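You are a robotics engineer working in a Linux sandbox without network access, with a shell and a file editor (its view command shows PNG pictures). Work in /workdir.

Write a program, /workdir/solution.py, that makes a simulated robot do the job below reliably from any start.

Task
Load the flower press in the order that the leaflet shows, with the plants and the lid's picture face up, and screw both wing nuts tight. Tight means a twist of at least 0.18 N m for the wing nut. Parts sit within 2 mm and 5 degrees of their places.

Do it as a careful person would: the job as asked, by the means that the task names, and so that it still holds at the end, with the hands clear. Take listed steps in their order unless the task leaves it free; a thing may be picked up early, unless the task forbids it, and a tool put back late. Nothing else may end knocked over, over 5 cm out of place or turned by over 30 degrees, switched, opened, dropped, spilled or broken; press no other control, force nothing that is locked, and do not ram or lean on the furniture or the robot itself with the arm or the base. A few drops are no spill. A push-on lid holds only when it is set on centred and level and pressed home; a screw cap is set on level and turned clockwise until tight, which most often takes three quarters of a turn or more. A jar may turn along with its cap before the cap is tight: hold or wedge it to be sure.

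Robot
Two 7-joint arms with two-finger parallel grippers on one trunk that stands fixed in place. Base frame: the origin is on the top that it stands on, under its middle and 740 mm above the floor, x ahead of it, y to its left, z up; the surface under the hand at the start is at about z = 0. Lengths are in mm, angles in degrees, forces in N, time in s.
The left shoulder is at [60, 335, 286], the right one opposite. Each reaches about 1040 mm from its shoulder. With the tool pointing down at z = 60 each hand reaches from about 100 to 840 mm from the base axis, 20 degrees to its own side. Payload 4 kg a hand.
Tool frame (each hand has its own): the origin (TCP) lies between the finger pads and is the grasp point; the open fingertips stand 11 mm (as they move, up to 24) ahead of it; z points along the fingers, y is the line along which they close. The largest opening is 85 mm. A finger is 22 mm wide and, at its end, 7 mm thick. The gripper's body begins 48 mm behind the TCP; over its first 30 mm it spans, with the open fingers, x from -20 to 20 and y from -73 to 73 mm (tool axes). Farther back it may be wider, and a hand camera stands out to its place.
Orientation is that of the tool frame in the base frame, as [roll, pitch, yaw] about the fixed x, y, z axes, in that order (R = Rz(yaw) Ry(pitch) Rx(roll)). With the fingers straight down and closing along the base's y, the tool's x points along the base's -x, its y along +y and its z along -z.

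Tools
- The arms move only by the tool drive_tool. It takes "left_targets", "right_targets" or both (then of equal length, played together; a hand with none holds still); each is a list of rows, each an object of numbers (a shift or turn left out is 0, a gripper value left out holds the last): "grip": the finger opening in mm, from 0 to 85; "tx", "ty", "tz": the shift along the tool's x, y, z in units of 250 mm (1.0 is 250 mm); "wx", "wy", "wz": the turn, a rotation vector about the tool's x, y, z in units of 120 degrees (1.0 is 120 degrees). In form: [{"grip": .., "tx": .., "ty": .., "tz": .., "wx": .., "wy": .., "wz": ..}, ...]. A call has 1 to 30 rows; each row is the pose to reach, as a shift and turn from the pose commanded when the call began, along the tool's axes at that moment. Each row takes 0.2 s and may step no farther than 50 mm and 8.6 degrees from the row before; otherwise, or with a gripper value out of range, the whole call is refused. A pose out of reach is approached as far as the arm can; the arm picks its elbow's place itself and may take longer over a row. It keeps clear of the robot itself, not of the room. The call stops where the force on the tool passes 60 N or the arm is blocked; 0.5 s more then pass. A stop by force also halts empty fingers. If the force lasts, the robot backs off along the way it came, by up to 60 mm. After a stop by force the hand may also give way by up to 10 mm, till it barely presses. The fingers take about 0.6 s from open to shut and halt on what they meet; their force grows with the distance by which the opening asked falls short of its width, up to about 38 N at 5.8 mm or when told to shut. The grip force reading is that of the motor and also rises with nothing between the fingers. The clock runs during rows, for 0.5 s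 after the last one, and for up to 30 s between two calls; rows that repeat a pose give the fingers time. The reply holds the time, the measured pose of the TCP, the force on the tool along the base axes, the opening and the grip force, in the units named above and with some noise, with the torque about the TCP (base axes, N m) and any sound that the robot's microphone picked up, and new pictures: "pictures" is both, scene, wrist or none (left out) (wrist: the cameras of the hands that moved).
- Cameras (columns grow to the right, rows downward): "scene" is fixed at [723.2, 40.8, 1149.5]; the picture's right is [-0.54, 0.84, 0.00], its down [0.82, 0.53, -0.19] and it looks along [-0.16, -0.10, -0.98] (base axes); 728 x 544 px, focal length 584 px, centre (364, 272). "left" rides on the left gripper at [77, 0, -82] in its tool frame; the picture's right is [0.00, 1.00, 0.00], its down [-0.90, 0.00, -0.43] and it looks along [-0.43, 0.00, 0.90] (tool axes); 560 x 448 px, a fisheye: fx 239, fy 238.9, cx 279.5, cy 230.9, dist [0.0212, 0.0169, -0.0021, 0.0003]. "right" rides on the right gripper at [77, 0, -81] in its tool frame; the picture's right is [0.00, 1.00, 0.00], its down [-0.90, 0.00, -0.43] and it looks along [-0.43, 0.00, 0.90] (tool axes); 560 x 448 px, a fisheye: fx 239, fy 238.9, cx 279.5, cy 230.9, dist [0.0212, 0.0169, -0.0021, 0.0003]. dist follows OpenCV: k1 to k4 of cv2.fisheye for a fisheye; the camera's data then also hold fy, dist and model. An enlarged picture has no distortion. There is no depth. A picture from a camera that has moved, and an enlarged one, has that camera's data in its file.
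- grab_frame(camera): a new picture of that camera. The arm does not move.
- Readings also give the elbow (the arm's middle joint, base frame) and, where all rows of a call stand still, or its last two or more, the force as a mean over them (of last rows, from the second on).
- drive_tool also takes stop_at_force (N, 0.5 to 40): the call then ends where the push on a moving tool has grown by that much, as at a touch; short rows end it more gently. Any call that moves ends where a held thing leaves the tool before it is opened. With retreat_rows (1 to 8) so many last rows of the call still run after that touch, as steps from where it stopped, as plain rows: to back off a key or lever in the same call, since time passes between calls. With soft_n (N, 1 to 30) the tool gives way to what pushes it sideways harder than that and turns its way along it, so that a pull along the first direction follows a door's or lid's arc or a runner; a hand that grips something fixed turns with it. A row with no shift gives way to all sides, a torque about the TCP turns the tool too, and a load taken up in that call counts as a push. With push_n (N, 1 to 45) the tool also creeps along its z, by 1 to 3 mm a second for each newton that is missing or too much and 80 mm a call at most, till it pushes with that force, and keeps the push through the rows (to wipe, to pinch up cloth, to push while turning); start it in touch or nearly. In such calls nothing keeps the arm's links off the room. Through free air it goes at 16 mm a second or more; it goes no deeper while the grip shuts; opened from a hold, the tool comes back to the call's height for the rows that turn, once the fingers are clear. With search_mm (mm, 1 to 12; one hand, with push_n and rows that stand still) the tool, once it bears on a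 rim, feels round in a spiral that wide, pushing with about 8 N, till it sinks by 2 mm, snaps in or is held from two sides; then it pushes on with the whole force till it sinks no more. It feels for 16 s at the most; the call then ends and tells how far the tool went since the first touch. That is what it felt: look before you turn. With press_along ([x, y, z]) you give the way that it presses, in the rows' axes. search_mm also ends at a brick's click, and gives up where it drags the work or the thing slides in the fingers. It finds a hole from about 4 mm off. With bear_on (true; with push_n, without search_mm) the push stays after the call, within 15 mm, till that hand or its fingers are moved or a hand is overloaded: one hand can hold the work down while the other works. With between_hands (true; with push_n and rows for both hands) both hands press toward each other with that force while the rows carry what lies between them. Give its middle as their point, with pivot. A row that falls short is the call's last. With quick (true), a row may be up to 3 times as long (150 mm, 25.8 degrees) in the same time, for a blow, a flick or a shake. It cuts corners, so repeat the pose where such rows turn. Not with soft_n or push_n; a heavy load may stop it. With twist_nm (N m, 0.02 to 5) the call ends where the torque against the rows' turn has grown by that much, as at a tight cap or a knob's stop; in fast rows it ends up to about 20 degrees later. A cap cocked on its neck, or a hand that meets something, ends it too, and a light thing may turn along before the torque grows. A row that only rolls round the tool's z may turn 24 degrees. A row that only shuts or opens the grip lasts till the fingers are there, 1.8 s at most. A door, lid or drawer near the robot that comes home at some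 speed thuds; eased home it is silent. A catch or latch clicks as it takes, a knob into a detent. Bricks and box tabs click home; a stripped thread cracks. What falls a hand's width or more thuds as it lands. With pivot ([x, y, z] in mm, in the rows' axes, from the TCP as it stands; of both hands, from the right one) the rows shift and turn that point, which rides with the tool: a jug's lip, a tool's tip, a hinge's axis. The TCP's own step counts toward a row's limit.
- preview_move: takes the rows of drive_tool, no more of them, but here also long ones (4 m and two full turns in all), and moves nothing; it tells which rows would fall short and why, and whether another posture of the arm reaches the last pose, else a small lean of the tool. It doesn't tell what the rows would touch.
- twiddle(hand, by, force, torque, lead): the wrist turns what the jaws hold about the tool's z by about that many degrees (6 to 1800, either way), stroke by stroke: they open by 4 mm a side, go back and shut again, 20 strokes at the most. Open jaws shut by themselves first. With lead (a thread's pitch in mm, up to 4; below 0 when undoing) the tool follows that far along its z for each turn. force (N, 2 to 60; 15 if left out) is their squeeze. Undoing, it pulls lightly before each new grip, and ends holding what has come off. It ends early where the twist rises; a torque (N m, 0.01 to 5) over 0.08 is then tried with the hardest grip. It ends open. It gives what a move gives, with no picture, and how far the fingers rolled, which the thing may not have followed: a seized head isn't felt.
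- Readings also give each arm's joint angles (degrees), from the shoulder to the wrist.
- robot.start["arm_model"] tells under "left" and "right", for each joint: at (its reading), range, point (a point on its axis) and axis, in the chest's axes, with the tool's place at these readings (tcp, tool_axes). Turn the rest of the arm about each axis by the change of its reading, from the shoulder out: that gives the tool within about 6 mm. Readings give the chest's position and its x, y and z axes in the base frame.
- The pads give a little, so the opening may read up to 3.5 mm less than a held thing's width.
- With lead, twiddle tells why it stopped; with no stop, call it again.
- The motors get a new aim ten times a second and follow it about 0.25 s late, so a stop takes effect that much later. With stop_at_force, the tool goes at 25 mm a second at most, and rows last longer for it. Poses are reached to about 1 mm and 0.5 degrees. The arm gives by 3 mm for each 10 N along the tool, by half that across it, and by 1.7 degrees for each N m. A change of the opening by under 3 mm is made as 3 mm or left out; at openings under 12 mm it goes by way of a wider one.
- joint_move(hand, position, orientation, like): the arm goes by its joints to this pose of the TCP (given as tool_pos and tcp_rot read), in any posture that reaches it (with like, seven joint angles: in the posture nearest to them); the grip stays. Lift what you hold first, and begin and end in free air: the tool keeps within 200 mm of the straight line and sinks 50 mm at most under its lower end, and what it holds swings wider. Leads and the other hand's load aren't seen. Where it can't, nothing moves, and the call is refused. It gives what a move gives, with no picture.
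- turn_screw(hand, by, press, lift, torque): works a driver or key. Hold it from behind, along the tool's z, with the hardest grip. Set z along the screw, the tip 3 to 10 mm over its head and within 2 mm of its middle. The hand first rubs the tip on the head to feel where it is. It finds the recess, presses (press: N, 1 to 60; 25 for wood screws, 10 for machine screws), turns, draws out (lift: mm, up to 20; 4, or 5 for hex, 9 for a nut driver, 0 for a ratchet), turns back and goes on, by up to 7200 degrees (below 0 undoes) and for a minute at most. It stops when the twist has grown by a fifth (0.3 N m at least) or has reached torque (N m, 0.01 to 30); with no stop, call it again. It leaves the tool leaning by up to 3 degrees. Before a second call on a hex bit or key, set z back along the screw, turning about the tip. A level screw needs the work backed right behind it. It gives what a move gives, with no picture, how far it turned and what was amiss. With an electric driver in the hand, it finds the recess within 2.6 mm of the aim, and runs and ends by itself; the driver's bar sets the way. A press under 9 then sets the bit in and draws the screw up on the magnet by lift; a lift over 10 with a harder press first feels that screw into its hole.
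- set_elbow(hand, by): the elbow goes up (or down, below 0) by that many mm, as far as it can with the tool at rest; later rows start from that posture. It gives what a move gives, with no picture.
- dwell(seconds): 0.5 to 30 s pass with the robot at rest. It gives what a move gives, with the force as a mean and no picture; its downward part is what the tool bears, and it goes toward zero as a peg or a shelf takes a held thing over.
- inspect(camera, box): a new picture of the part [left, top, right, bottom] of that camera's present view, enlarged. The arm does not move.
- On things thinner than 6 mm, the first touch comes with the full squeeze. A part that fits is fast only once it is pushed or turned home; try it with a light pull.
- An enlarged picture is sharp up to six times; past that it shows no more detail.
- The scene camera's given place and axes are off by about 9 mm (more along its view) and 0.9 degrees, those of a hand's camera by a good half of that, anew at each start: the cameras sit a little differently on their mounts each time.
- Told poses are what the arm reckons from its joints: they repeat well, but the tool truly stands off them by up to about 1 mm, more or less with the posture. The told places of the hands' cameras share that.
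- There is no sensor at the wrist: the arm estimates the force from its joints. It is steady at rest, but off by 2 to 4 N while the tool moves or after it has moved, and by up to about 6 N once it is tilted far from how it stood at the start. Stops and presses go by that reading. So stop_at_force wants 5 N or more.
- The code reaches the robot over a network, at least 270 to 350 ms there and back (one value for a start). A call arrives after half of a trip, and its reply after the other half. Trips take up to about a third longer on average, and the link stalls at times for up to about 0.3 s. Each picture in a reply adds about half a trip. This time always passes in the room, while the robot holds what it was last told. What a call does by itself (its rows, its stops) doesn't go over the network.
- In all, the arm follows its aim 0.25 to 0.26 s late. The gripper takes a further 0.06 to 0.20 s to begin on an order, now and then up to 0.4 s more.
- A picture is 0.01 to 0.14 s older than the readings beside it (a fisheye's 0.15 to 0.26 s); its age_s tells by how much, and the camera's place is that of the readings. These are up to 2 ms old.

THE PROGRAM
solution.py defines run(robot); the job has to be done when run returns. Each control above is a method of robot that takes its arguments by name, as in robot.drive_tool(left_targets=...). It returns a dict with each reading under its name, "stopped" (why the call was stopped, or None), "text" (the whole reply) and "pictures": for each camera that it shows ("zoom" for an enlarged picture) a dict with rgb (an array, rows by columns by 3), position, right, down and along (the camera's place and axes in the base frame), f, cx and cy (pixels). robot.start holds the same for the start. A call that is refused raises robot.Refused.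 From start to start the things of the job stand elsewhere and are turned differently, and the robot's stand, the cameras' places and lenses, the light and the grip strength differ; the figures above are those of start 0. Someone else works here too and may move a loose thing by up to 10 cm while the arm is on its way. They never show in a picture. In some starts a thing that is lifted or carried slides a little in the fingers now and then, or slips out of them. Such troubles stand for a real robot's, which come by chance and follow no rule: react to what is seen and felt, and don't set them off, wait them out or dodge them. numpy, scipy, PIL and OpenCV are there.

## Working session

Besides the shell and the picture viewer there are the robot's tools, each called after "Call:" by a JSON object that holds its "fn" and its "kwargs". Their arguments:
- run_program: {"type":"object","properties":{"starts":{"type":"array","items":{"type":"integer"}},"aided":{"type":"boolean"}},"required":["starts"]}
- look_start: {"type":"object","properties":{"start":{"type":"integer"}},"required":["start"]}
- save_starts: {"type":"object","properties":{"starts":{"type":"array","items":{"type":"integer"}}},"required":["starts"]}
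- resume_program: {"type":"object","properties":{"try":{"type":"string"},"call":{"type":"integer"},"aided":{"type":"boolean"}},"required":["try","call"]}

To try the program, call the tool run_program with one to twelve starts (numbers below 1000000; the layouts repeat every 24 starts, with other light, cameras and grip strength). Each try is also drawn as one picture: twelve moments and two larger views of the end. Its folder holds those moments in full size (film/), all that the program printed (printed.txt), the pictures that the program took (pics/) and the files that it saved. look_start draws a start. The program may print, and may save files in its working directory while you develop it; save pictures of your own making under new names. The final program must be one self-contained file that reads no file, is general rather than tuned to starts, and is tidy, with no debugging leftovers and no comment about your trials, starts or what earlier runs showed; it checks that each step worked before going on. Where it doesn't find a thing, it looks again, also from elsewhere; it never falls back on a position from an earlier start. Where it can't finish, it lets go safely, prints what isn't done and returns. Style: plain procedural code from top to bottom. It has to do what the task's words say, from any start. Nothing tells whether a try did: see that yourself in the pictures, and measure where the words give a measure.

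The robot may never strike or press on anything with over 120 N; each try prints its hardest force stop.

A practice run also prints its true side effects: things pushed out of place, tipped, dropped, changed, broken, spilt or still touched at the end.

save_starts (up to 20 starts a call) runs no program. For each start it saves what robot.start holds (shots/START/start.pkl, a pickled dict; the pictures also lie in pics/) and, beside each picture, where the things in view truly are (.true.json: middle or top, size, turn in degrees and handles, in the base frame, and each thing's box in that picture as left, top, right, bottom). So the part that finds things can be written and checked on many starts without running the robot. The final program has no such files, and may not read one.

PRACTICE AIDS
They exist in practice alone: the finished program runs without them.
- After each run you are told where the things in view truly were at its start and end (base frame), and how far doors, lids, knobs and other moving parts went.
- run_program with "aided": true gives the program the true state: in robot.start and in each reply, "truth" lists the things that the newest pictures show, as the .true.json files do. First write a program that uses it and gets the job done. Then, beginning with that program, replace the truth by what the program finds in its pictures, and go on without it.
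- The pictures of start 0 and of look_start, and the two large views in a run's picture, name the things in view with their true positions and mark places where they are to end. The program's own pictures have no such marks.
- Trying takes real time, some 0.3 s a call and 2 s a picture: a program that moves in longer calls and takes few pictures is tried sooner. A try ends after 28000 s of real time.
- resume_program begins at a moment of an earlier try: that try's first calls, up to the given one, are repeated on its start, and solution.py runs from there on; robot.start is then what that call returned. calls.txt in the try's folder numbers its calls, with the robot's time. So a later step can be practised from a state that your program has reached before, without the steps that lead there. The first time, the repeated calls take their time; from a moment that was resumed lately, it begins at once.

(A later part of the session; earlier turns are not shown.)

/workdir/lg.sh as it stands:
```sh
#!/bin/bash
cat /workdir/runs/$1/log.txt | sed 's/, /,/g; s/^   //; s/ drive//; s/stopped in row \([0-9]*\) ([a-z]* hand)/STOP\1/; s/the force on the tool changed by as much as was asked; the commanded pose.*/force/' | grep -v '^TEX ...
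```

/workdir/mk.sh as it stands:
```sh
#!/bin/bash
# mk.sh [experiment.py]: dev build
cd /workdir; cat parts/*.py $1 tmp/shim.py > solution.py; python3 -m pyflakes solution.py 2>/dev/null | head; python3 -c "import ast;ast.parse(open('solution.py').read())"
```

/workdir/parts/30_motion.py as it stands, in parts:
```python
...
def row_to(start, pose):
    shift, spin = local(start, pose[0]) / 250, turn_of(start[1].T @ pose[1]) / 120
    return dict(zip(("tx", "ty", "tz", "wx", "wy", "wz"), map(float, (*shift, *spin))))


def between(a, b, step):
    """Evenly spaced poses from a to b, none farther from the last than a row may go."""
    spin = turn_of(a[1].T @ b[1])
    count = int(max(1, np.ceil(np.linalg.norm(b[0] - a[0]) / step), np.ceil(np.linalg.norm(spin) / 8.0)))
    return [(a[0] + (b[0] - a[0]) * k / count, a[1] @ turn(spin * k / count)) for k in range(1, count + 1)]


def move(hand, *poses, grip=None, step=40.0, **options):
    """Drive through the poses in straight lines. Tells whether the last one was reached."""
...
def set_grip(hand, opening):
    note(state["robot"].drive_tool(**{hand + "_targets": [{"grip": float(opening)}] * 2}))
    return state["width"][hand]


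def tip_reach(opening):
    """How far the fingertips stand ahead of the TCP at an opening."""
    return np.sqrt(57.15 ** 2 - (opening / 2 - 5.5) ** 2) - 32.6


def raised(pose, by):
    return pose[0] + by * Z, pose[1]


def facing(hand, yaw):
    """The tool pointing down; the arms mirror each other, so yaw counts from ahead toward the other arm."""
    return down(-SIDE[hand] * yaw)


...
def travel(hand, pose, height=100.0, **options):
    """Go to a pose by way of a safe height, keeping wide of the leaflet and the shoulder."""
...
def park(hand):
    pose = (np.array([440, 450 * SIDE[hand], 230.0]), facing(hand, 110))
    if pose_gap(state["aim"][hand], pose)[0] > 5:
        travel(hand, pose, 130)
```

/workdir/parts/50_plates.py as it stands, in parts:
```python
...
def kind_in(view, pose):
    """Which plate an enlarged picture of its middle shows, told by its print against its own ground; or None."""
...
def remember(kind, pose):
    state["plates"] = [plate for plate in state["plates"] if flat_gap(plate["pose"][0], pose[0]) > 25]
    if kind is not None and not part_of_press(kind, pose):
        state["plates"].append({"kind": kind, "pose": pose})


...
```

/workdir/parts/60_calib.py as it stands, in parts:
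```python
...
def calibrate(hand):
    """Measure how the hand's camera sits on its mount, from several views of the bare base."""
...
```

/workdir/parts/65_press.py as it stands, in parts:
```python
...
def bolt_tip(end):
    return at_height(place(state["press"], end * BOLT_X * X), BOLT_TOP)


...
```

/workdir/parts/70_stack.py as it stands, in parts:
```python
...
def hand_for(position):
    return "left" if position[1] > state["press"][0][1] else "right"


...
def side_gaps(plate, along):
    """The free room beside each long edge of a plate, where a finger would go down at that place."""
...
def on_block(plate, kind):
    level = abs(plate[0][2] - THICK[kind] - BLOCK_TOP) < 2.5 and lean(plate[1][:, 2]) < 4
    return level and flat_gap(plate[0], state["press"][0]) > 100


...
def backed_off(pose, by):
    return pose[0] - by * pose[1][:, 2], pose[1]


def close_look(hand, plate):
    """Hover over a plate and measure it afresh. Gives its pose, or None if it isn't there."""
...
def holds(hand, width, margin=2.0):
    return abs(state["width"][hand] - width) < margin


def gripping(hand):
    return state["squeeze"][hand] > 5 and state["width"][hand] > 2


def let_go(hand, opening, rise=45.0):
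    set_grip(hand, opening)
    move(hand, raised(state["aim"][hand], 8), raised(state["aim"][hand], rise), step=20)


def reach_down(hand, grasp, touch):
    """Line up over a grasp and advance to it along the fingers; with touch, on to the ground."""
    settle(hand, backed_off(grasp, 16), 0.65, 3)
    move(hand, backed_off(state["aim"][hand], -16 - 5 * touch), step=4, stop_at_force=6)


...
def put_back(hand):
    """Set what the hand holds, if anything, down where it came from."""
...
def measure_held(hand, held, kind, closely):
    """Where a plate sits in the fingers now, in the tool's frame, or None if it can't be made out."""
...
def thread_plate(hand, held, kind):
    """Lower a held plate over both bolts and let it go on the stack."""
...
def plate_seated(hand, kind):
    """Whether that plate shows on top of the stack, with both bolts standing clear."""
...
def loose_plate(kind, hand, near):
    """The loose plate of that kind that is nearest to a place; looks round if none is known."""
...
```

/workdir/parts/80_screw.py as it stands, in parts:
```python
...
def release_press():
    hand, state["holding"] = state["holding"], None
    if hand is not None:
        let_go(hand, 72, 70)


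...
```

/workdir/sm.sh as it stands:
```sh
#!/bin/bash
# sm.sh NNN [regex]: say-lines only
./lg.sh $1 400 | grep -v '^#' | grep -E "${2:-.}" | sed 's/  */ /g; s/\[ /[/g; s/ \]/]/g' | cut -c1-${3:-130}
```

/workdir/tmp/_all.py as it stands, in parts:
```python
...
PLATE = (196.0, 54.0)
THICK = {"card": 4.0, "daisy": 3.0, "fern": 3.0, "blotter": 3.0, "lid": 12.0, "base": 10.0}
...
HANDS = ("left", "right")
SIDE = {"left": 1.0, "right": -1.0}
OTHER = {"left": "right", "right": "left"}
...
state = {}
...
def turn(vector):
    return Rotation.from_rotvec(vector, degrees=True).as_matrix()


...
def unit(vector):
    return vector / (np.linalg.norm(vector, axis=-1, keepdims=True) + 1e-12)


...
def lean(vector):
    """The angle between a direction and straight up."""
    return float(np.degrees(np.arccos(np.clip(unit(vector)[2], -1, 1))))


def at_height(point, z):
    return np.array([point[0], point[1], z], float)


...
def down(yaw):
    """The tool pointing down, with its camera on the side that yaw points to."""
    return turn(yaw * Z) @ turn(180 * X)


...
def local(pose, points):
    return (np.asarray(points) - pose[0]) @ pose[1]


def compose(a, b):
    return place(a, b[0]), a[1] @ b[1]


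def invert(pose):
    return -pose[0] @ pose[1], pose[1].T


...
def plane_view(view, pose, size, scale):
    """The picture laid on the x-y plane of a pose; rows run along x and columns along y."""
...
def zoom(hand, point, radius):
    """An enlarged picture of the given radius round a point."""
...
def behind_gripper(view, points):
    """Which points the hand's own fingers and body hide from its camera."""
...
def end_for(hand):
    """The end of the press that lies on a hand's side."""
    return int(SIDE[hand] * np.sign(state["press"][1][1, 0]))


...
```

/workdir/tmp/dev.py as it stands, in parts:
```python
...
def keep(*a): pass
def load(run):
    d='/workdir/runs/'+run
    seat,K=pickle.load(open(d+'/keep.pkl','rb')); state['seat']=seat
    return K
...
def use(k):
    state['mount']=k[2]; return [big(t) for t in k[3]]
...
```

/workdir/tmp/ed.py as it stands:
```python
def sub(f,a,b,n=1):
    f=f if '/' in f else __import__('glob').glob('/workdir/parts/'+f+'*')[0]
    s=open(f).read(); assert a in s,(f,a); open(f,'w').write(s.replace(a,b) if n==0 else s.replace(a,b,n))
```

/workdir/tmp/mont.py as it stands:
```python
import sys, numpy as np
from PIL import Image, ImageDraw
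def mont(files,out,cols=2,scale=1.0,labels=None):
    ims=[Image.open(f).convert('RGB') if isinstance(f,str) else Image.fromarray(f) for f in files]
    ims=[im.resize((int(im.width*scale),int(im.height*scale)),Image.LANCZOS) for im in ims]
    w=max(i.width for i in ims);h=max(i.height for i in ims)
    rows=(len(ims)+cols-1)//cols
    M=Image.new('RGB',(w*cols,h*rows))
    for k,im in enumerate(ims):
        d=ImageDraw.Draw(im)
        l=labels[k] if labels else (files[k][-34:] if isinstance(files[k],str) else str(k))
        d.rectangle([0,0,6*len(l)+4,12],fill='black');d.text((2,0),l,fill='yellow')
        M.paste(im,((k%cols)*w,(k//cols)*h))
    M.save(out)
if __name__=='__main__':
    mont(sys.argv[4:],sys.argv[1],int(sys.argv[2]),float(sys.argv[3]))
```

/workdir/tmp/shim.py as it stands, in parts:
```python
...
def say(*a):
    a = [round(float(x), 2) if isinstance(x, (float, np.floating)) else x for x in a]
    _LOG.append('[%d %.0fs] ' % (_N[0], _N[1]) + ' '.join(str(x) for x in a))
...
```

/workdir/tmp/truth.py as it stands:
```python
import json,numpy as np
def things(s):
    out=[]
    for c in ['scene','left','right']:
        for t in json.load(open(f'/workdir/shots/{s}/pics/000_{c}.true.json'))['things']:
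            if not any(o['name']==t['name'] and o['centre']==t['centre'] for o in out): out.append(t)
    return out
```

```bash
cd /workdir && ./sm.sh 026_start7 . 150 | awk '/seated card/{n++} n>=3' | grep -v "plate\b" | head -60; ./sm.sh 026_start7 "DROP|plate lid" | tail -20
```

```text
[594 937s] seated card card
[595 937s] bolt [-0.13 -0.15 -0.] 0.73
[596 937s] bolt [0.6 0.21 0.] 0.68
[598 941s] bolt [0.09 -0.08 0.] 0.61
[603 952s] bolt [1.06 -0.95 0.] 0.62
[607 963s] shifted [56.84 19.22 -0.] [56.4 19.6 0.]
TEXT left hand out of reach,approached as far as the arm can: row 1
[633 1014s] close lid [251.3 367.81 22.9] 160.84 6.35 1.0
[633 1014s] grasp [242.39 370.48 34.55] 18.68 18.0 60.0
[638 1021s] between 12.43 [6.57 -4.42 2.05] 0.13
[638 1021s] MISSED 66.4
[643 1026s] close lid [171.9 414.19 13.22] 162.3 0.56 0.68
[646 1030s] close lid [163.23 416.27 10.19] 162.2 0.66 1.0
TEXT left hand out of reach,approached as far as the arm can: row 1
TEXT left hand out of reach,approached as far as the arm can: row 1
[655 1055s] bolt [0.09 1.59 0.] 0.61
[657 1057s] beside 1 0.0
[659 1059s] beside -1 0.0
TEXT left hand out of reach,approached as far as the arm can: row 1
[679 1100s] close lid [164.27 416.09 11.09] 162.22 0.52 1.0
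TEXT left hand out of reach,approached as far as the arm can: row 1
TEXT left hand out of reach,approached as far as the arm can: row 1
[688 1124s] bolt [-0.27 -0.24 0.] 0.6
[690 1126s] beside 1 0.0
[692 1129s] beside -1 0.0
TEXT left hand out of reach,approached as far as the arm can: row 1
[712 1168s] close lid [163.92 415.94 10.57] 162.21 0.9 1.0
TEXT left hand out of reach,approached as far as the arm can: row 1
TEXT left hand out of reach,approached as far as the arm can: row 1
[721 1191s] bolt [0.09 0.24 0.] 0.61
[723 1194s] beside 1 0.0
[725 1196s] beside -1 0.0
TEXT left hand out of reach,approached as far as the arm can: row 1
TEXT right hand out of reach,approached as far as the arm can: row 1
[746 1240s] close lid [163.78 416.17 10.48] 162.23 0.92 1.0
TEXT left hand out of reach,approached as far as the arm can: row 1
TEXT left hand out of reach,approached as far as the arm can: row 1
[755 1264s] bolt [0. -0.08 0.] 0.6
[757 1266s] beside 1 0.0
[759 1269s] beside -1 0.0
TEXT left hand out of reach,approached as far as the arm can: row 1
[779 1310s] close lid [164.17 416.32 10.55] 162.24 0.63 1.0
TEXT left hand out of reach,approached as far as the arm can: row 1
TEXT left hand out of reach,approached as far as the arm can: row 1
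[788 1335s] bolt [-0. -0.08 0.] 0.59
[790 1338s] beside 1 0.0
[792 1340s] beside -1 0.0
TEXT left hand out of reach,approached as far as the arm can: row 1
[812 1381s] close lid [164.03 416.01 10.79] 162.23 0.51 1.0
TEXT left hand out of reach,approached as far as the arm can: row 1
TEXT left hand out of reach,approached as far as the arm can: row 1
[821 1405s] bolt [0.09 0.16 0.] 0.6
[823 1408s] beside 1 0.0
[825 1410s] beside -1 0.0
TEXT left hand out of reach,approached as far as the arm can: row 1
[845 1450s] close lid [164.05 415.93 10.36] 162.22 1.11 1.0
TEXT left hand out of reach,approached as far as the arm can: row 1
TEXT left hand out of reach,approached as far as the arm can: row 1
[854 1474s] bolt [-0. -0.24 0.] 0.61
[856 1477s] beside 1 0.0
[70 109s] DROP plate [445.5,64.1,90.0]
[275 423s] DROP plate [484.6,-29.0,95.8]
[322 502s] DROP plate [516.8,-67.7,90.4]
[390 602s] DROP plate [411.2,72.8,85.7]
[520 808s] DROP plate [455.5,70.2,87.9]
[628 1002s] plate lid [251.65 368.12 23.46] 160.86 6.43
[675 1089s] plate lid [167.1 416.23 14.46] 162.17 3.12
[708 1157s] plate lid [167.22 416.01 14.33] 162.21 3.05
[742 1227s] plate lid [167.36 415.88 15.94] 162.17 3.2
[775 1299s] plate lid [167.31 415.91 15.12] 162.22 3.25
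[808 1369s] plate lid [167.07 416.04 14.68] 162.18 3.26
[841 1439s] plate lid [167.24 415.85 15.28] 162.22 2.72
[874 1508s] plate lid [167.19 415.22 16.64] 162.26 3.24
[907 1577s] plate lid [167.08 416.06 14.49] 162.21 3.09
[940 1647s] plate lid [166.96 415.94 14.47] 162.22 3.2
```

```bash
cd /workdir && ./lg.sh 026_start16 200 | awk '/close lid/{n++} n>=1' | head -24; echo; ./lg.sh 026_start7 200 | awk '/close lid/{n++} n>=1' | head -12; ./lg.sh 026_start7 200 | grep -B4 -m1 "close lid"
```

```text
[329 450s] close lid [385.98 269.63  30.34] 92.18 0.77 1.0
[329 450s] grasp [385.75 277.61  35.71] 87.82 0.77 60.0
#330 l [385.6,277.3,58.1] [179.1,0.0,-87.9] F[2.8,1.0,2.9] M[0.03,0.37,0.07] w64.0/0.0 J[16,29,9,127,-11,26,90]  
#331 l [384.9,277.3,52.1] [179.1,0.0,-87.9] F[2.5,2.3,2.2] M[-0.27,0.35,0.11] w64.0/0.0 J[15,30,9,127,-11,25,90]  
#332 l [386.8,277.0,51.6] [179.2,0.3,-87.8] F[0.1,0.9,2.3] M[-0.06,0.01,0.08] w64.5/0.1 J[16,30,9,127,-11,25,90]  
#333 l [385.8,278.4,51.5] [179.2,0.3,-87.9] F[-0.6,0.9,2.9] M[-0.07,-0.2,0.04] w64.5/0.1 J[16,30,9,127,-11,24,90]  
#334 l [385.8,277.3,51.7] [179.2,0.3,-87.9] F[-0.5,1.2,2.3] M[-0.06,-0.08,-0.02] w64.5/0.0 J[16,30,9,127,-11,24,90]  
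#335 l [385.6,277.0,35.8] [179.2,0.3,-87.9] F[1.0,1.9,1.4] M[-0.15,0.04,0.08] w64.0/0.0 J[15,33,8,128,-11,21,90] {'stop_at_force': 6} 
[336 460s] between 14.59 [-0.08  0.33 -0.17] 1.0
#337 l [385.9,276.9,36.1] [179.2,0.3,-87.9] F[1.1,1.9,1.7] M[-0.03,0.05,0.06] w54.1/25.8 J[15,32,8,128,-11,22,90]  
#338 l [385.4,277.0,47.9] [179.2,0.3,-87.9] F[0.4,1.9,-2.7] M[-0.2,0.09,-0.01] w54.1/25.3 J[16,31,9,127,-11,24,90]  
#339 l [427.0,209.1,91.8] [179.3,0.5,-81.4] F[0.4,0.4,-0.1] M[-0.01,0.2,-0.04] w0.8/3.1 J[28,29,14,115,-10,38,74]  STOP5: the held thing left the tool; the commanded pose is now the measured one
[339 466s] FAILED to thread lid
#340 l [427.5,243.7,215.1] [179.9,0.1,-175.0] F[2.3,0.6,-1.2] M[-0.14,0.35,0.01] w84.8/0.1 J[9,16,-6,107,2,58,160]  
#342 l [426.1,173.6,214.8] [179.8,0.1,-175.0] F[-1.7,0.1,0.2] M[0.14,-0.22,0.19] w84.8/0.2 J[17,18,-8,103,3,59,149]  
[344 471s] plate card [456.19 253.15  30.43] 91.13 1.83
[345 471s] plate card [455.53 -11.83  27.79] 103.04 3.44
#346 l [432.9,144.4,129.6] [179.9,-0.1,-90.0] F[0.8,0.6,2.0] M[0.05,0.24,0.21] w84.8/0.1 J[34,27,11,108,-7,46,70]  
[347 483s] bolt [0.09 0.16 0.  ] 0.63
#348 l [401.4,52.8,149.9] [179.9,0.0,-90.1] F[0.7,0.4,0.0] M[-0.1,0.06,0.17] w84.8/0.2 J[47,28,11,102,-7,51,58]  
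[349 485s] beside 1 0.0
#350 l [504.6,78.1,150.2] [179.9,-0.1,-90.1] F[0.2,1.2,0.2] M[-0.25,0.04,0.06] w84.8/0.1 J[36,36,12,87,-8,58,68]  
[351 487s] beside -1 0.0
#352 l [470.4,325.3,215.1] [179.9,0.2,-175.2] F[1.5,0.3,1.2] M[0.04,0.27,-0.02] w84.8/0.1 J[-4,19,-6,101,3,60,172]  

[633 1014s] close lid [251.3  367.81  22.9 ] 160.84 6.35 1.0
[633 1014s] grasp [242.39 370.48  34.55] 18.68 18.0 60.0
#634 l [247.6,367.9,54.9] [-177.9,18.2,-17.8] F[-3.7,-2.1,2.2] M[0.5,-0.56,-0.07] w66.4/0.0 J[-1,29,-2,138,16,31,3]  
#635 l [246.5,369.8,49.1] [-177.9,18.2,-17.8] F[-3.9,-2.5,2.4] M[0.54,-0.69,-0.05] w66.4/0.1 J[-1,30,-1,138,16,30,2]  
#636 l [246.8,368.6,49.2] [-177.9,18.1,-18.3] F[-3.3,-2.0,2.1] M[0.39,-0.47,-0.03] w66.4/0.0 J[-1,30,-1,138,17,30,2]  
#637 l [241.8,370.8,33.9] [-177.9,18.2,-18.3] F[-3.1,-1.7,3.6] M[0.38,-0.63,-0.11] w66.4/0.0 J[0,33,0,140,18,25,1] {'stop_at_force': 6} 
[638 1021s] between 12.43 [ 6.57 -4.42  2.05] 0.13
[638 1021s] MISSED 66.4
#639 l [242.0,370.7,34.0] [-177.9,18.1,-18.3] F[-3.1,-1.8,3.4] M[0.41,-0.62,-0.12] w66.4/0.0 J[0,33,0,140,18,25,1]  
#640 l [242.1,369.5,94.3] [-178.2,17.7,-18.5] F[-3.4,-1.5,2.2] M[0.4,-0.73,-0.15] w66.4/0.1 J[-4,21,-4,137,14,40,7]  
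#641 l [259.0,365.0,95.0] [-178.0,12.0,-18.5] F[-2.5,-0.8,2.1] M[0.24,-0.41,-0.05] w66.4/0.0 J[-5,18,-4,138,13,35,8]  
[643 1026s] close lid [171.9  414.19  13.22] 162.3 0.56 0.68
#629 set_e l [370.2,296.0,213.5] [179.7,0.0,-174.8] F[-1.3,0.0,0.9] M[0.16,-0.24,-0.01] w85.1/0.1 J[-22,10,-32,117,7,56,161] {'hand': 'left','by': 300} 
TEXT left hand out of reach,approached as far as the arm can: row 1
#630 l [293.8,341.4,151.2] [178.5,3.8,-81.0] F[-1.2,-1.2,1.3] M[0.31,-0.22,0.14] w66.4/0.3 J[-15,7,-18,134,9,42,71]  
#631 l [242.4,370.9,94.3] [-177.9,18.2,-17.8] F[-2.6,-2.8,1.4] M[0.55,-0.35,-0.09] w66.4/0.1 J[-3,21,-4,136,14,40,6]  
[633 1014s] close lid [251.3  367.81  22.9 ] 160.84 6.35 1.0
```

```bash
cd /workdir && cat tmp/t7.py | head -50; cat tmp/dev.py | head -60
```

```text
from dev import *
K=load(sys.argv[1]); ims=[];lab=[]
lo,hi=int(sys.argv[2]),int(sys.argv[3])
for i,k in enumerate(K):
    if not lo<=k[1]<=hi: continue
    if len(sys.argv)>6 and k[0] not in sys.argv[6].split(','): continue
    a=use(k)
    if k[0]=='bolt':
        ims.append(dots(a[0],bolt_edges(a[2],camera_pose(a[0])[0])[0])); lab.append(f'{k[0]} #{k[1]}'); continue
    for t in a:
        for v in (t if isinstance(t,list) else [t]):
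            if isinstance(v,dict) and 'rgb' in v: ims.append(u8(v)); lab.append(f'{k[0]} #{k[1]}')
mont(ims,'tmp/m.png',int(sys.argv[4]),float(sys.argv[5]),lab)
import glob,sys,json,pickle,os
sys.path.insert(0,'/workdir/tmp')
from mont import mont
from truth import things
from PIL import Image
import numpy as np
np.set_printoptions(suppress=True,linewidth=200,precision=2)
src=''.join(open(f).read() for f in sorted(glob.glob('/workdir/parts/*.py')))
open('/workdir/tmp/_all.py','w').write(src)
exec(compile(src,'/workdir/tmp/_all.py','exec'))
state['mount']={h:np.zeros(6) for h in ('left','right','scene')}
state['models']={k:part_model(k) for k in MIDDLE}
def loadpic(path,hand):
    d=json.load(open(path[:-4]+'.json')); d['rgb']=np.array(Image.open(path).convert('RGB'))
    return make_view(d,hand)
def dots(v,P,img=None,col=(255,0,0),r=.9):
    img=v['rgb'].astype(np.uint8).copy() if img is None else img
    for u in project(v,np.atleast_2d(P)):
        if np.all(np.abs(u)<2000): cv2.circle(img,(int(round(u[0]*16)),int(round(u[1]*16))),int(16*r),col,-1,cv2.LINE_AA,4)
    return img
def say(*a): print(*[round(float(x),2) if isinstance(x,(float,np.floating)) else x for x in a])
def keep(*a): pass
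def load(run):
    d='/workdir/runs/'+run
    seat,K=pickle.load(open(d+'/keep.pkl','rb')); state['seat']=seat
    return K
def big(t):
    if isinstance(t,dict) and 'rgb' in t: return dict(t,rgb=cv2.imdecode(t['rgb'],1).astype(np.float32))
    if isinstance(t,list): return [big(u) for u in t]
    return t
def use(k):
    state['mount']=k[2]; return [big(t) for t in k[3]]
def u8(v): return np.clip(v['rgb'] if isinstance(v,dict) else v,0,255).astype(np.uint8)
```

```bash
cd /workdir && python3 tmp/t7.py 026_start16 326 346 4 0.6 && cp tmp/m.png tmp/m1.png && python3 tmp/t7.py 026_start7 626 646 4 0.6 survey,hover,between
```

```text
(no output)
```

View /workdir/tmp/m1.png

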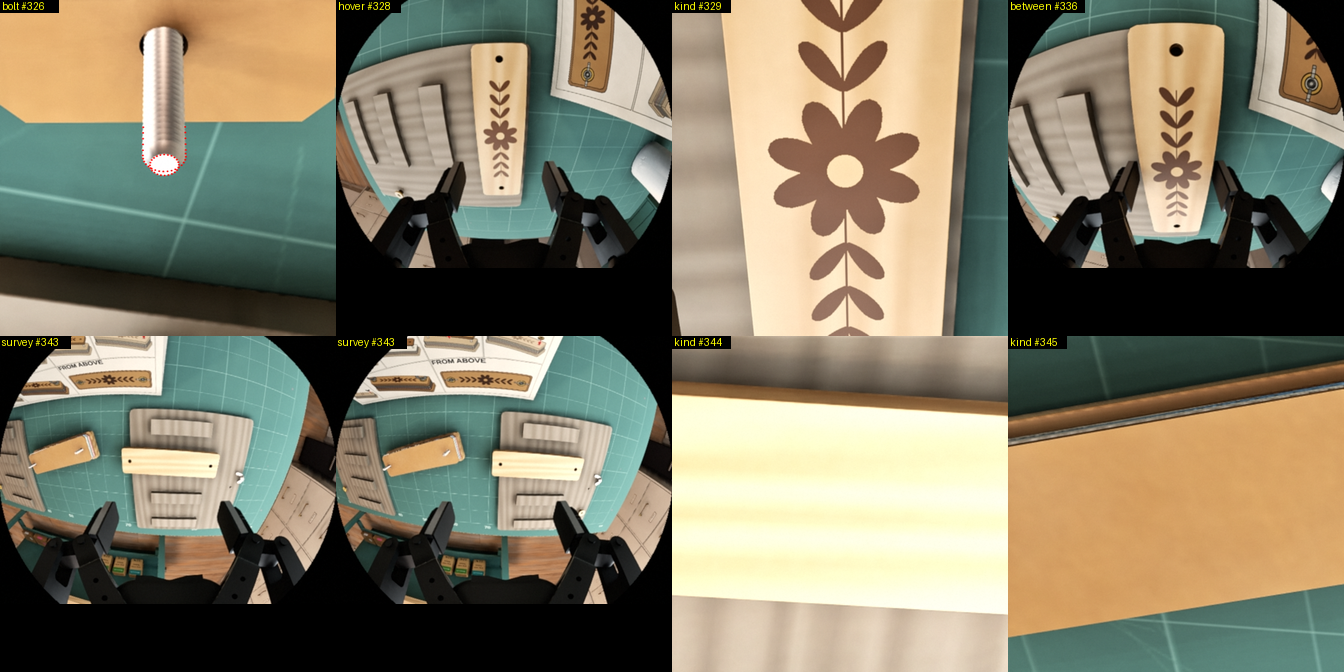

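View /workdir/tmp/m.png

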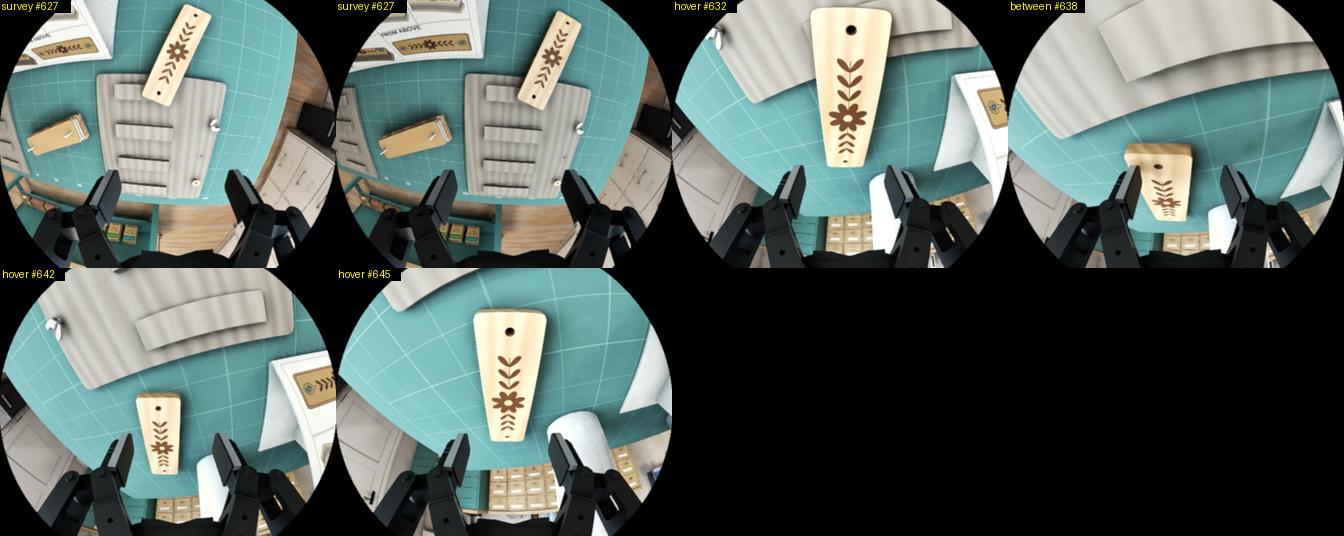

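```bash
cd /workdir && cp -r parts tmp/parts_026 && cat tmp/ed.py && cat > tmp/k6.py <<'E'
from dev import *
rows=[]
for d in sorted(glob.glob('/workdir/runs/02[3-6]_*')):
    if not os.path.exists(d+'/keep.pkl'): continue
    K=load(os.path.basename(d)); n={}
    for k in K:
        if k[0]!='kind' or k[3][2] is None: continue
        kind=k[3][2]; n[kind]=n.get(kind,0)+1
        if n[kind]>4: continue
        v,pose,kind=use(k)
        rgb,seen,points=plane_view(v,pose,(70,42),2.0); seen&=~behind_gripper(v,points)
        c=rgb[seen]+5; r,g,b=c.T
        ground=np.median(c[b>=np.percentile(b,60)],axis=0)
        rows.append((kind,np.mean(g*g<0.85*r*b),ground[2]/ground[0],ground[1]/ground[0],ground[0]))
for kind in ('daisy','fern','blotter','card','lid'):
    a=np.array([r[1:] for r in rows if r[0]==kind]); print(kind,len(a)); print(np.percentile(a,[0,2,50,98,100],axis=0).T)
E
cd tmp && python3 k6.py
```

```text
def sub(f,a,b,n=1):
    f=f if '/' in f else __import__('glob').glob('/workdir/parts/'+f+'*')[0]
    s=open(f).read(); assert a in s,(f,a); open(f,'w').write(s.replace(a,b) if n==0 else s.replace(a,b,n))
daisy 116
[[  0.53   0.54   0.73   0.77   0.8 ]
 [  0.77   0.86   0.97   1.03   1.14]
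 [  0.65   0.86   1.     1.04   1.14]
 [194.   212.7  238.94 259.77 259.79]]
fern 102
[[  0.     0.     0.     0.     0.  ]
 [  1.     1.05   1.23   1.47   1.48]
 [  1.     1.05   1.2    1.3    1.31]
 [131.12 148.64 200.63 247.43 259.06]]
blotter 161
[[  0.     0.     0.     0.     0.  ]
 [  0.84   0.85   0.97   1.07   1.19]
 [  0.9    0.91   1.     1.06   1.16]
 [188.12 200.72 237.42 260.   260.  ]]
card 164
[[  0.     0.     0.     0.     0.  ]
 [  0.42   0.42   0.48   0.69   0.82]
 [  0.7    0.71   0.77   0.96   0.98]
 [161.88 168.31 200.46 248.03 259.82]]
lid 100
[[  0.     0.     0.     0.02   0.05]
 [  0.62   0.67   0.8    0.96   1.  ]
 [  0.83   0.88   0.94   1.     1.02]
 [192.63 195.83 253.93 260.   260.  ]]
```

```bash
cd /workdir && cat > tmp/p1.py <<'E'
import sys; sys.path.insert(0,'/workdir/tmp')
from ed import sub
# both hands on the bolts: equal rows, and let go of the press properly
sub('70','''            state["holding"] = hand
            grasp = backed_off((at_height(bolt_tip(end_for(hand)), 49)''','''            state["holding"].append(hand)
            grasp = backed_off((at_height(bolt_tip(end_for(hand)), 49)''')
sub('70','''        rows = {hand + "_targets": [row_to(aim, pose) for pose in between(aim, (aim[0] + shift, aim[1]), 3)]
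''','''        rows = {hand + "_targets": [row_to(aim, (aim[0] + part, aim[1])) for part in np.linspace(0, shift, 16)]
''')
sub('70','''    state["holding"] = None
    for hand in HANDS:
        let_go(hand, 20, 50)
''','''    release_press()
''')
sub('80','''                state["holding"] = hand
''','''                state["holding"].append(hand)
''')
sub('80','''def release_press():
    hand, state["holding"] = state["holding"], None
    if hand is not None:
        let_go(hand, 72, 70)


''','')
sub('70','''def shift_press(shift):''','''def release_press():
    while state["holding"]:
        hand = state["holding"].pop()
        let_go(hand, min(state["width"][hand] + 18, 85), 70)


def shift_press(shift):''')
sub('90','holding=None','holding=[]')
# end grasps
sub('70','''    """The best way to take a plate across its width, with the room that it leaves the fingers; or None."""
    depth = THICK[kind] + (3.0 if on_block(plate, kind) else -1.5 if kind == "lid" else -1.0)
    slope = 90 - lean(plate[1][:, 1])
    options = []
    for along in (-8, 0, -16, 10, -24, 20, -32, 30):
        for way in (1, -1):
            room = side_gaps(plate, way * along).min()
            for pitch, roll in product((0, 6, 12, 18, 24), (slope / 2, 0) if abs(slope) > 6 else (0,)):
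''','''    """The best way to take a plate across its width, with the room that it leaves the fingers; or None."""
    depth = THICK[kind] + (3.0 if on_block(plate, kind) else -1.5 if kind == "lid" else -1.0)
    slope = 90 - lean(plate[1][:, 1])
    options = []
    for places, pitches in (((-8, 0, -16, 10, -24, 20, -32, 30), (0, 6, 12, 18, 24)),
                            ((55, -55, 75, -75), (0, 12, 18, 24, -24, -40))):
        for along, way in () if options else product(places, (1, -1)):
            room = side_gaps(plate, way * along).min()
            for pitch, roll in product(pitches, (slope / 2, 0) if abs(slope) > 6 else (0,)):
''')
sub('70','cost = abs(along + 8) / 12 + pitch / 6 +','cost = abs(along + 8) / 12 + abs(pitch) / 6 +')
sub('70','''def pick_plate(hand, pose, kind, attempt):''','''def pull_out(hand, held):
    """Draw a plate that is held by its end that way, to where its middle is within reach."""
    position, axes = state["taken from"]
    goal = (position - 90 * unit(at_height(axes @ held[0], 0)), axes)
    move(hand, raised((position, axes), 22), raised(goal, 22), step=10)
    move(hand, goal, step=3, stop_at_force=6)
    let_go(hand, 66, 60)


def pick_plate(hand, pose, kind, attempt):''')
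sub('70','''            remember(None, pose)
            state["taken from"] = state["aim"][hand]
''','''            state["taken from"] = state["aim"][hand]
            if abs(held[0][0]) > 45:
                return pull_out(hand, held)
            remember(None, pose)
''')
sub('70','''def over_press(held, top, way):''','''def turn_over(hand, held, kind):
    """Hold a plate upright by its back for the other hand to take by its face. Gives its pose in that tool, or None."""
    other = OTHER[hand]
    back = (np.array([490.0, 0.0, 200.0]), facing(hand, 90) @ turn(90 * Y) @ turn(180 * X))
    travel(hand, (back[0] + 60 * SIDE[hand] * Y, facing(hand, 90)), 110)
    move(hand, compose(back, invert(held)), step=20)
    held = measure_held(hand, held, kind, True) if gripping(hand) else None
    if held is None:
        return None
    face = compose(compose(state["pose"][hand], held), (-THICK[kind] * Z, turn(180 * X)))
    beside = local(face, state["pose"][hand][0])[0]
    grasp = compose(face, ([beside - np.copysign(32, beside), 0, tip_reach(PLATE[1]) - min(THICK[kind] + 4, 11)], down(0)))
    travel(other, (back[0] + 190 * SIDE[other] * Y, facing(other, 90)), 200, grip=68)
    move(other, backed_off(grasp, 120), backed_off(grasp, 60), step=20)
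    close = zoom(other, face[0], 40)
    keep("face", close, face)
    say("face", kind_in(close, face))
    if kind_in(close, face) == kind or state.get("any face"):
        reach_down(other, grasp, False)
        set_grip(other, 0 if kind == "lid" else PLATE[1] - 4)
    passed = holds(other, PLATE[1] + 0.3)
    held = compose(invert(state["pose"][other]), face)
    empty, laden = (hand, other) if passed else (other, hand)
    set_grip(empty, 68)
    away = backed_off(state["aim"][empty], 190)
    move(empty, backed_off(state["aim"][empty], 30), away, (away[0], facing(empty, 90)), step=20)
    park(empty)
    move(laden, (back[0], facing(laden, 90)), step=20)
    return (held[0] * [1, 0, 1], held[1]) if passed else None


def over_press(held, top, way):''')
E
python3 tmp/p1.py; cat > tmp/e9.py <<'E'

def do_job(todo):
    if not all(calibrate(hand) for hand in HANDS): return
    state["any face"] = True
    for kind in ("daisy", "fern", "lid"):
        plate = loose_plate(kind, "right", state["press"][0])
        hand = hand_for(plate["pose"][0]); park(OTHER[hand])
        pose = close_look(hand, plate)
        held = pick_plate(hand, pose, kind, 0)
        origin = state["taken from"]
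        held = turn_over(hand, held, kind)
        say("passed", held)
        if held is None: put_back(hand); continue
        other = OTHER[hand]
        say("measured", measure_held(other, held, kind, True))
        held = turn_over(other, held, kind)
        say("passed", held)
        if held is None: put_back(other); continue
        say("thread", thread_plate(hand, held, kind), plate_seated(hand, kind))
        state["stack"].append(kind)
E
./mk.sh tmp/e9.py
```

```text
(no output)
```

Call:
{"fn": "run_program", "kwargs": {"starts": [16,8]}}

```text
start 16: the program ran to its end; ended at 422 s after 248 calls; force stops 0; side effects: none; picture: runs/027_start16/film.png
truly, at the start (base frame, mm): flower press base middle [454.0, -12.0, 30.0], turned 104.0 degrees; corrugated card middle [472.0, -262.0, 20.0], turned 88.0 degrees; daisy sheet middle [636.0, -269.0, 20.0], turned 88.0 degrees; blotter middle [390.0, -259.0, 20.0], turned 88.0 degrees; corrugated card middle [631.0, 280.0, 20.0], turned 92.0 degrees; fern sheet middle [467.0, 273.0, 20.0], turned 92.0 degrees; blotter middle [549.0, 276.0, 20.0], turned 92.0 degrees; corrugated card middle [554.0, -266.0, 20.0], turned 88.0 degrees; press lid middle [385.0, 269.0, 24.0], turned 92.0 degrees; brass washer middle [593.0, -400.0, 20.0], turned 88.0 degrees; brass washer middle [587.0, 411.0, 20.0], turned 92.0 degrees; wing nut middle [480.0, -413.0, 16.0], turned 33.0 degrees; wing nut middle [482.0, 423.0, 15.0], turned 26.0 degrees; daisy sheet board middle [512.0, -291.0, 11.0], turned 88.0 degrees; flower press leaflet middle [227.0, 15.0, 133.0], turned 89.0 degrees; fern sheet board middle [507.0, 302.0, 11.0], turned 92.0 degrees
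truly, at the end (base frame, mm): flower press base middle [454.0, -12.0, 30.0], turned 104.0 degrees; corrugated card middle [472.0, -262.0, 20.0], turned 88.0 degrees; daisy sheet middle [454.0, -12.0, 16.0], turned 104.0 degrees; blotter middle [390.0, -259.0, 20.0], turned 88.0 degrees; corrugated card middle [631.0, 280.0, 20.0], turned 92.0 degrees; fern sheet middle [463.0, 297.0, 20.0], turned 95.0 degrees; blotter middle [549.0, 276.0, 20.0], turned 92.0 degrees; corrugated card middle [554.0, -266.0, 20.0], turned 88.0 degrees; press lid middle [453.0, -12.0, 23.0], turned 104.0 degrees; brass washer middle [593.0, -400.0, 20.0], turned 88.0 degrees; brass washer middle [587.0, 411.0, 20.0], turned 92.0 degrees; wing nut middle [478.0, -414.0, 15.0], turned 33.0 degrees; wing nut middle [482.0, 423.0, 15.0], turned 26.0 degrees; fern sheet board middle [507.0, 302.0, 11.0], turned 92.0 degrees; daisy sheet board middle [512.0, -291.0, 11.0], turned 88.0 degrees
Not done: card, daisy, blotter, card, fern, blotter, card, lid, left washer, right washer, left nut, right nut, last check of the left nut.

start 8: the program ran to its end; ended at 444 s after 243 calls; force stops 0; side effects: none; picture: runs/027_start8/film.png
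truly, at the start (base frame, mm): flower press base middle [466.0, -3.0, 30.0], turned 115.0 degrees; corrugated card middle [468.0, -292.0, 20.0], turned 92.0 degrees; daisy sheet middle [632.0, -288.0, 20.0], turned 92.0 degrees; blotter middle [386.0, -295.0, 20.0], turned 92.0 degrees; corrugated card middle [631.0, 259.0, 20.0], turned 88.0 degrees; fern sheet middle [467.0, 266.0, 20.0], turned 88.0 degrees; blotter middle [549.0, 263.0, 20.0], turned 88.0 degrees; corrugated card middle [550.0, -290.0, 20.0], turned 92.0 degrees; press lid middle [396.0, 267.0, 24.0], turned 88.0 degrees; brass washer middle [598.0, -422.0, 20.0], turned 92.0 degrees; brass washer middle [599.0, 394.0, 20.0], turned 88.0 degrees; wing nut middle [549.0, -421.0, 16.0], turned 41.0 degrees; wing nut middle [432.0, 415.0, 15.0], turned -21.0 degrees; daisy sheet board middle [509.0, -318.0, 11.0], turned 92.0 degrees; fern sheet board middle [509.0, 291.0, 11.0], turned 88.0 degrees; flower press leaflet middle [214.0, -42.0, 133.0], turned 90.0 degrees
truly, at the end (base frame, mm): flower press base middle [466.0, -3.0, 30.0], turned 115.0 degrees; corrugated card middle [468.0, -292.0, 20.0], turned 92.0 degrees; daisy sheet middle [467.0, -3.0, 16.0], turned 115.0 degrees; blotter middle [386.0, -295.0, 20.0], turned 92.0 degrees; corrugated card middle [631.0, 259.0, 20.0], turned 88.0 degrees; fern sheet middle [467.0, 293.0, 20.0], turned 90.0 degrees; blotter middle [549.0, 263.0, 20.0], turned 88.0 degrees; corrugated card middle [550.0, -290.0, 20.0], turned 92.0 degrees; press lid middle [466.0, -4.0, 23.0], turned 115.0 degrees; brass washer middle [598.0, -422.0, 20.0], turned 92.0 degrees; brass washer middle [599.0, 394.0, 20.0], turned 88.0 degrees; wing nut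 middle [548.0, -422.0, 15.0], turned 41.0 degrees; wing nut middle [432.0, 415.0, 15.0], turned -21.0 degrees; daisy sheet board middle [509.0, -318.0, 11.0], turned 92.0 degrees; fern sheet board middle [509.0, 291.0, 11.0], turned 88.0 degrees
Not done: card, daisy, blotter, card, fern, blotter, card, lid, left washer, right washer, left nut, right nut, last check of the left nut.
```

```bash
cd /workdir && ./sm.sh 027_start16 "held|face|passed|thread|TEXT" 170 | cut -c1-170; ./lg.sh 027_start16 190 | awk '/between/{n++} n==2' | head -50;  python3 tmp/t7.py 027_start16 0 300 6 0.4 face,held
```

```text
TEXT right hand out of reach,approached as far as the arm can: row 1
[67 105s] held daisy [7.79 0.3 14.02] [-0.16 -0.48 -0.08] 0.91
[70 113s] face daisy
[77 131s] passed (array([-24.03, -0. , 13.28]),array([[1.,-0., 0.],
[80 131s] held daisy [-24.39 -0.25 13.4] [0.9 -0.61 0.06] 0.95
[85 137s] held daisy [-24.13 1.74 9.08] [16.5 -0.65 0.2] 0.91
[88 145s] face daisy
[95 164s] passed (array([8.3 , 0. ,14.07]),array([[1.,-0.,-0.],
[102 169s] held daisy [8.77 -0.02 9.42] [-16.61 -0.43 0.08] 1.0
[106 176s] held daisy [8.25 -0.01 8.59] [-16.89 0.42 0.29] 0.81
[112 182s] thread True True
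[140 226s] held fern [8.16 -0.32 14.93] [-0.83 -0.27 0.12] 0.97
[143 233s] face blotter
[150 251s] passed (array([-23.74, 0. , 13.72]),array([[1., 0., 0.],
[153 251s] held fern [-23.37 0.13 13.72] [-0.43 -0.74 0.07] 0.95
[158 258s] held fern [-23.06 -4.99 0.59] [-34.55 -0.83 -0.21] 0.88
[161 266s] face fern
TEXT left hand out of reach,approached as far as the arm can: row 10 (row 10: joint 6 at its end (1 is at the shoulder); short by 8.0 mm and 0.0 degrees)
TEXT left hand out of reach,approached as far as the arm can: row 1
[169 284s] passed None
TEXT right hand out of reach,approached as far as the arm can: row 11 (row 11: joint 4 at its end (1 is at the shoulder); short by 8.0 mm and 4.0 degrees)
TEXT right hand out of reach,approached as far as the arm can: row 3 (row 3: joint 4 at its end (1 is at the shoulder); short by 18.0 mm and 0.0 degrees)
TEXT right hand out of reach,approached as far as the arm can: row 1
TEXT left hand out of reach,approached as far as the arm can: row 1
[193 328s] held lid [7.93 -0.23 5.74] [1.55 0. 0.41] 0.96
[196 336s] face card
[206 358s] passed (array([-24.01, 0. , 9.5]),array([[1. , 0.01,-0.01],
[209 358s] held lid [-26.27 0.26 13.25] [-0.26 2.57 -0.04] 0.96
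[214 364s] held lid [-26.47 0.43 17.01] [-0.06 7.07 -0.1] 0.96
[217 372s] face lid
[226 393s] passed (array([3.87,-0. ,10.18]),array([[1., 0., 0.],
[233 399s] held lid [3.08 -0.51 10.27] [-0.44 -0.56 0.24] 0.99
[241 410s] held lid [3.23 -0.76 10.48] [-0.61 -0.5 0.37] 1.0
[247 416s] thread True True
[133 216s] between 4.93 [ 0.24  0.09 -0.52] 1.0
#134 l [467.7,281.5,36.2] [-179.4,-0.1,-88.0] F[0.0,2.2,1.6] M[-0.25,0.14,0.15] w54.1/18.1 J[13,37,9,114,-11,29,92]  
#135 l [467.5,281.4,48.1] [-179.4,-0.1,-88.0] F[1.8,1.2,-0.2] M[-0.25,0.34,0.0] w54.1/17.2 J[13,36,9,114,-10,31,91]  
#136 l [490.1,59.7,200.5] [-179.9,-0.1,-90.1] F[2.5,1.5,1.3] M[-0.18,0.45,-0.07] w54.1/17.5 J[38,32,9,83,-6,65,63]  
#137 l [490.3,15.3,192.7] [-36.9,-90.0,127.9] F[-2.4,0.7,2.8] M[0.41,0.61,0.63] w54.1/17.5 J[-21,66,-32,108,-79,63,166]  
[140 226s] held fern [ 8.16 -0.32 14.93] [-0.83 -0.27  0.12] 0.97
#141 r [489.7,-189.6,199.6] [-179.8,0.0,90.1] F[-0.4,-0.4,0.1] M[-0.11,-0.21,-0.08] w68.1/0.1 J[16,26,-3,94,2,60,71]  
#142 r [490.8,-76.6,224.6] [19.1,-89.5,-108.8] F[-3.7,0.1,-0.4] M[-0.2,-0.1,-0.89] w68.1/0.1 J[-32,64,-37,107,-67,64,156]  
[143 233s] face blotter
#144 r [490.4,-32.3,224.7] [21.7,-89.5,-111.4] F[-3.4,1.3,-0.3] M[-0.22,0.09,-0.65] w68.1/0.1 J[-27,65,-39,108,-72,59,159]  
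#145 r [490.7,-16.5,224.6] [22.5,-89.6,-112.2] F[-4.0,1.6,0.3] M[-0.16,0.02,-0.6] w68.1/0.1 J[-26,65,-40,108,-73,58,160] {'stop_at_force': 6} 
#146 r [490.4,-16.5,224.5] [22.2,-89.6,-111.9] F[-4.3,0.8,0.7] M[-0.15,0.09,-0.77] w54.1/17.4 J[-26,65,-40,108,-73,58,160]  
#147 l [490.2,15.3,192.5] [119.7,-90.0,-28.7] F[-1.7,0.2,3.2] M[0.4,0.65,0.56] w68.4/0.0 J[-21,66,-32,108,-79,63,166]  
#148 l [486.2,204.7,191.7] [179.9,0.2,-90.0] F[1.5,2.7,-0.9] M[-0.36,0.4,0.08] w68.4/0.0 J[19,25,4,97,-2,58,76]  
#149 l [440.2,450.7,230.4] [-179.8,-0.1,-110.1] F[1.0,0.3,1.5] M[0.11,0.0,0.04] w68.1/0.1 J[-13,17,6,102,-2,62,130]  
#150 r [490.3,0.1,200.5] [180.0,0.1,90.1] F[0.2,0.3,0.7] M[0.06,0.03,-0.11] w54.1/17.5 J[40,36,6,75,-4,69,55]  
[150 251s] passed (array([-23.74,  0.  , 13.72]),array([[ 1., 0., 0.],
    [ 0.,-1.,-0.],
    [ 0., 0.,-1.]]))
[153 251s] held fern [-23.37   0.13  13.72] [-0.43 -0.74  0.07] 0.95
[153 251s] measured (array([-23.37,  0.13, 13.72]),array([[ 1.  , 0.  , 0.01],
    [ 0.  ,-1.  ,-0.01],
    [ 0.01, 0.01,-1.  ]]))
#154 r [490.0,-60.4,200.4] [-179.9,0.1,90.1] F[0.9,1.3,1.5] M[-0.22,0.41,0.03] w54.1/17.8 J[35,32,5,83,-3,65,61]  
#155 r [489.7,-14.0,224.1] [5.9,-89.7,-95.8] F[-3.6,1.0,0.0] M[-0.12,0.32,-0.7] w54.1/17.5 J[-23,63,-35,108,-77,62,162]  
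[158 258s] held fern [-23.06  -4.99   0.59] [-34.55  -0.83  -0.21] 0.88
#159 l [490.0,189.5,200.2] [179.8,0.0,-90.0] F[-0.3,0.8,0.0] M[-0.05,0.02,0.0] w68.1/0.0 J[20,25,4,94,-2,60,74]  
#160 l [527.4,50.1,191.7] [-30.5,-89.3,86.0] F[-0.4,-0.3,1.1] M[0.11,0.46,0.31] w68.1/0.1 J[-9,78,-28,56,-47,102,128]  
[161 266s] face fern
#162 l [502.8,12.9,191.5] [-30.3,-89.3,85.8] F[0.5,0.6,2.4] M[0.17,0.35,0.42] w68.1/0.0 J[-7,76,-29,62,-48,96,131]  
#163 l [494.2,0.2,192.5] [-32.1,-89.3,87.7] F[-0.2,1.7,2.4] M[0.21,0.33,0.57] w68.1/0.1 J[-6,76,-30,65,-48,94,132] {'stop_at_force': 6} 
#164 l [493.7,0.6,192.3] [-30.5,-89.3,85.9] F[-1.3,2.6,1.7] M[0.13,0.27,0.33] w50.7/1.5 J[-6,76,-30,65,-48,94,132]  
#165 l [493.8,-0.4,192.0] [-29.8,-89.3,85.2] F[1.0,1.0,1.3] M[0.03,0.31,0.36] w68.9/0.0 J[-6,76,-30,65,-48,94,132]  
#166 l [597.2,151.0,191.0] [-51.4,-89.6,106.9] F[-0.1,-1.0,2.6] M[0.2,0.18,0.37] w68.9/0.1 J[-14,98,-84,20,2,118,101]  
TEXT left hand out of reach,approached as far as the arm can: row 10 (row 10: joint 6 at its end (1 is at the shoulder); short by 8.0 mm and 0.0 degrees)
#167 set_e l [597.2,150.7,191.0] [-54.3,-89.6,110.0] F[0.1,-1.9,2.6] M[0.31,0.26,0.28] w68.9/0.1 J[-14,97,-80,20,-2,118,102] {'hand': 'left','by': 300} 
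TEXT left hand out of reach,approached as far as the arm can: row 1
#168 l [438.7,449.0,229.0] [-179.9,-0.1,-109.7] F[2.0,1.5,-0.1] M[-0.14,0.31,0.04] w68.9/0.0 J[-63,33,-70,100,33,70,94]  
#169 r [489.6,-0.4,200.8] [179.7,0.3,89.9] F[2.0,0.5,0.0] M[0.0,0.21,0.02] w54.1/18.1 J[44,36,11,76,-7,69,58]  
[169 284s] passed None
#170 r [477.3,151.8,145.7] [179.9,0.1,-6.6] F[0.0,0.0,0.0] M[0.09,-0.03,0.0] w54.1/17.3 J[61,55,32,54,-26,78,-42]  
#171 r [466.5,273.6,101.4] [-179.3,0.2,-84.2] F[1.0,1.0,-0.3] M[-0.15,0.2,-0.04] w54.1/17.8 J[57,79,44,2,-43,99,-140]  
TEXT right hand out of reach,approached as far as the arm can: row 11 (row 11: joint 4 at its end (1 is at the shoulder); short by 8.0 mm and 4.0 degrees)
#172 r [466.5,273.6,101.6] [-179.3,0.2,-84.1] F[0.8,0.9,-0.2] M[-0.12,0.18,-0.04] w62.9/0.1 J[57,79,44,2,-43,99,-140]  
#173 r [465.4,271.6,126.8] [-178.9,0.4,-84.1] F[0.7,1.3,0.1] M[-0.15,-0.02,-0.08] w62.9/0.2 J[57,77,47,2,-46,101,-140]  
TEXT right hand out of reach,approached as far as the arm can: row 3 (row 3: joint 4 at its end (1 is at the shoulder); short by 18.0 mm and 0.0 degrees)
#174 set_e r [465.5,271.5,126.8] [-179.0,0.5,-84.1] F[0.5,1.8,0.3] M[-0.25,-0.05,-0.09] w62.9/0.1 J[57,77,47,2,-47,101,-140] {'hand': 'right','by': 300} 
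TEXT right hand out of reach,approached as far as the arm can: row 1
#175 r [452.3,-88.9,178.3] [-179.8,0.1,12.9] F[-0.5,2.0,-1.2] M[-0.28,-0.02,-0.08] w62.9/0.0 J[47,29,24,96,-13,58,-6]  
#176 r [438.8,-450.3,227.0] [-179.7,-0.4,109.9] F[1.1,1.7,-0.9] M[-0.1,0.24,0.01] w62.9/0.1 J[-8,17,13,102,-4,62,132]  
```

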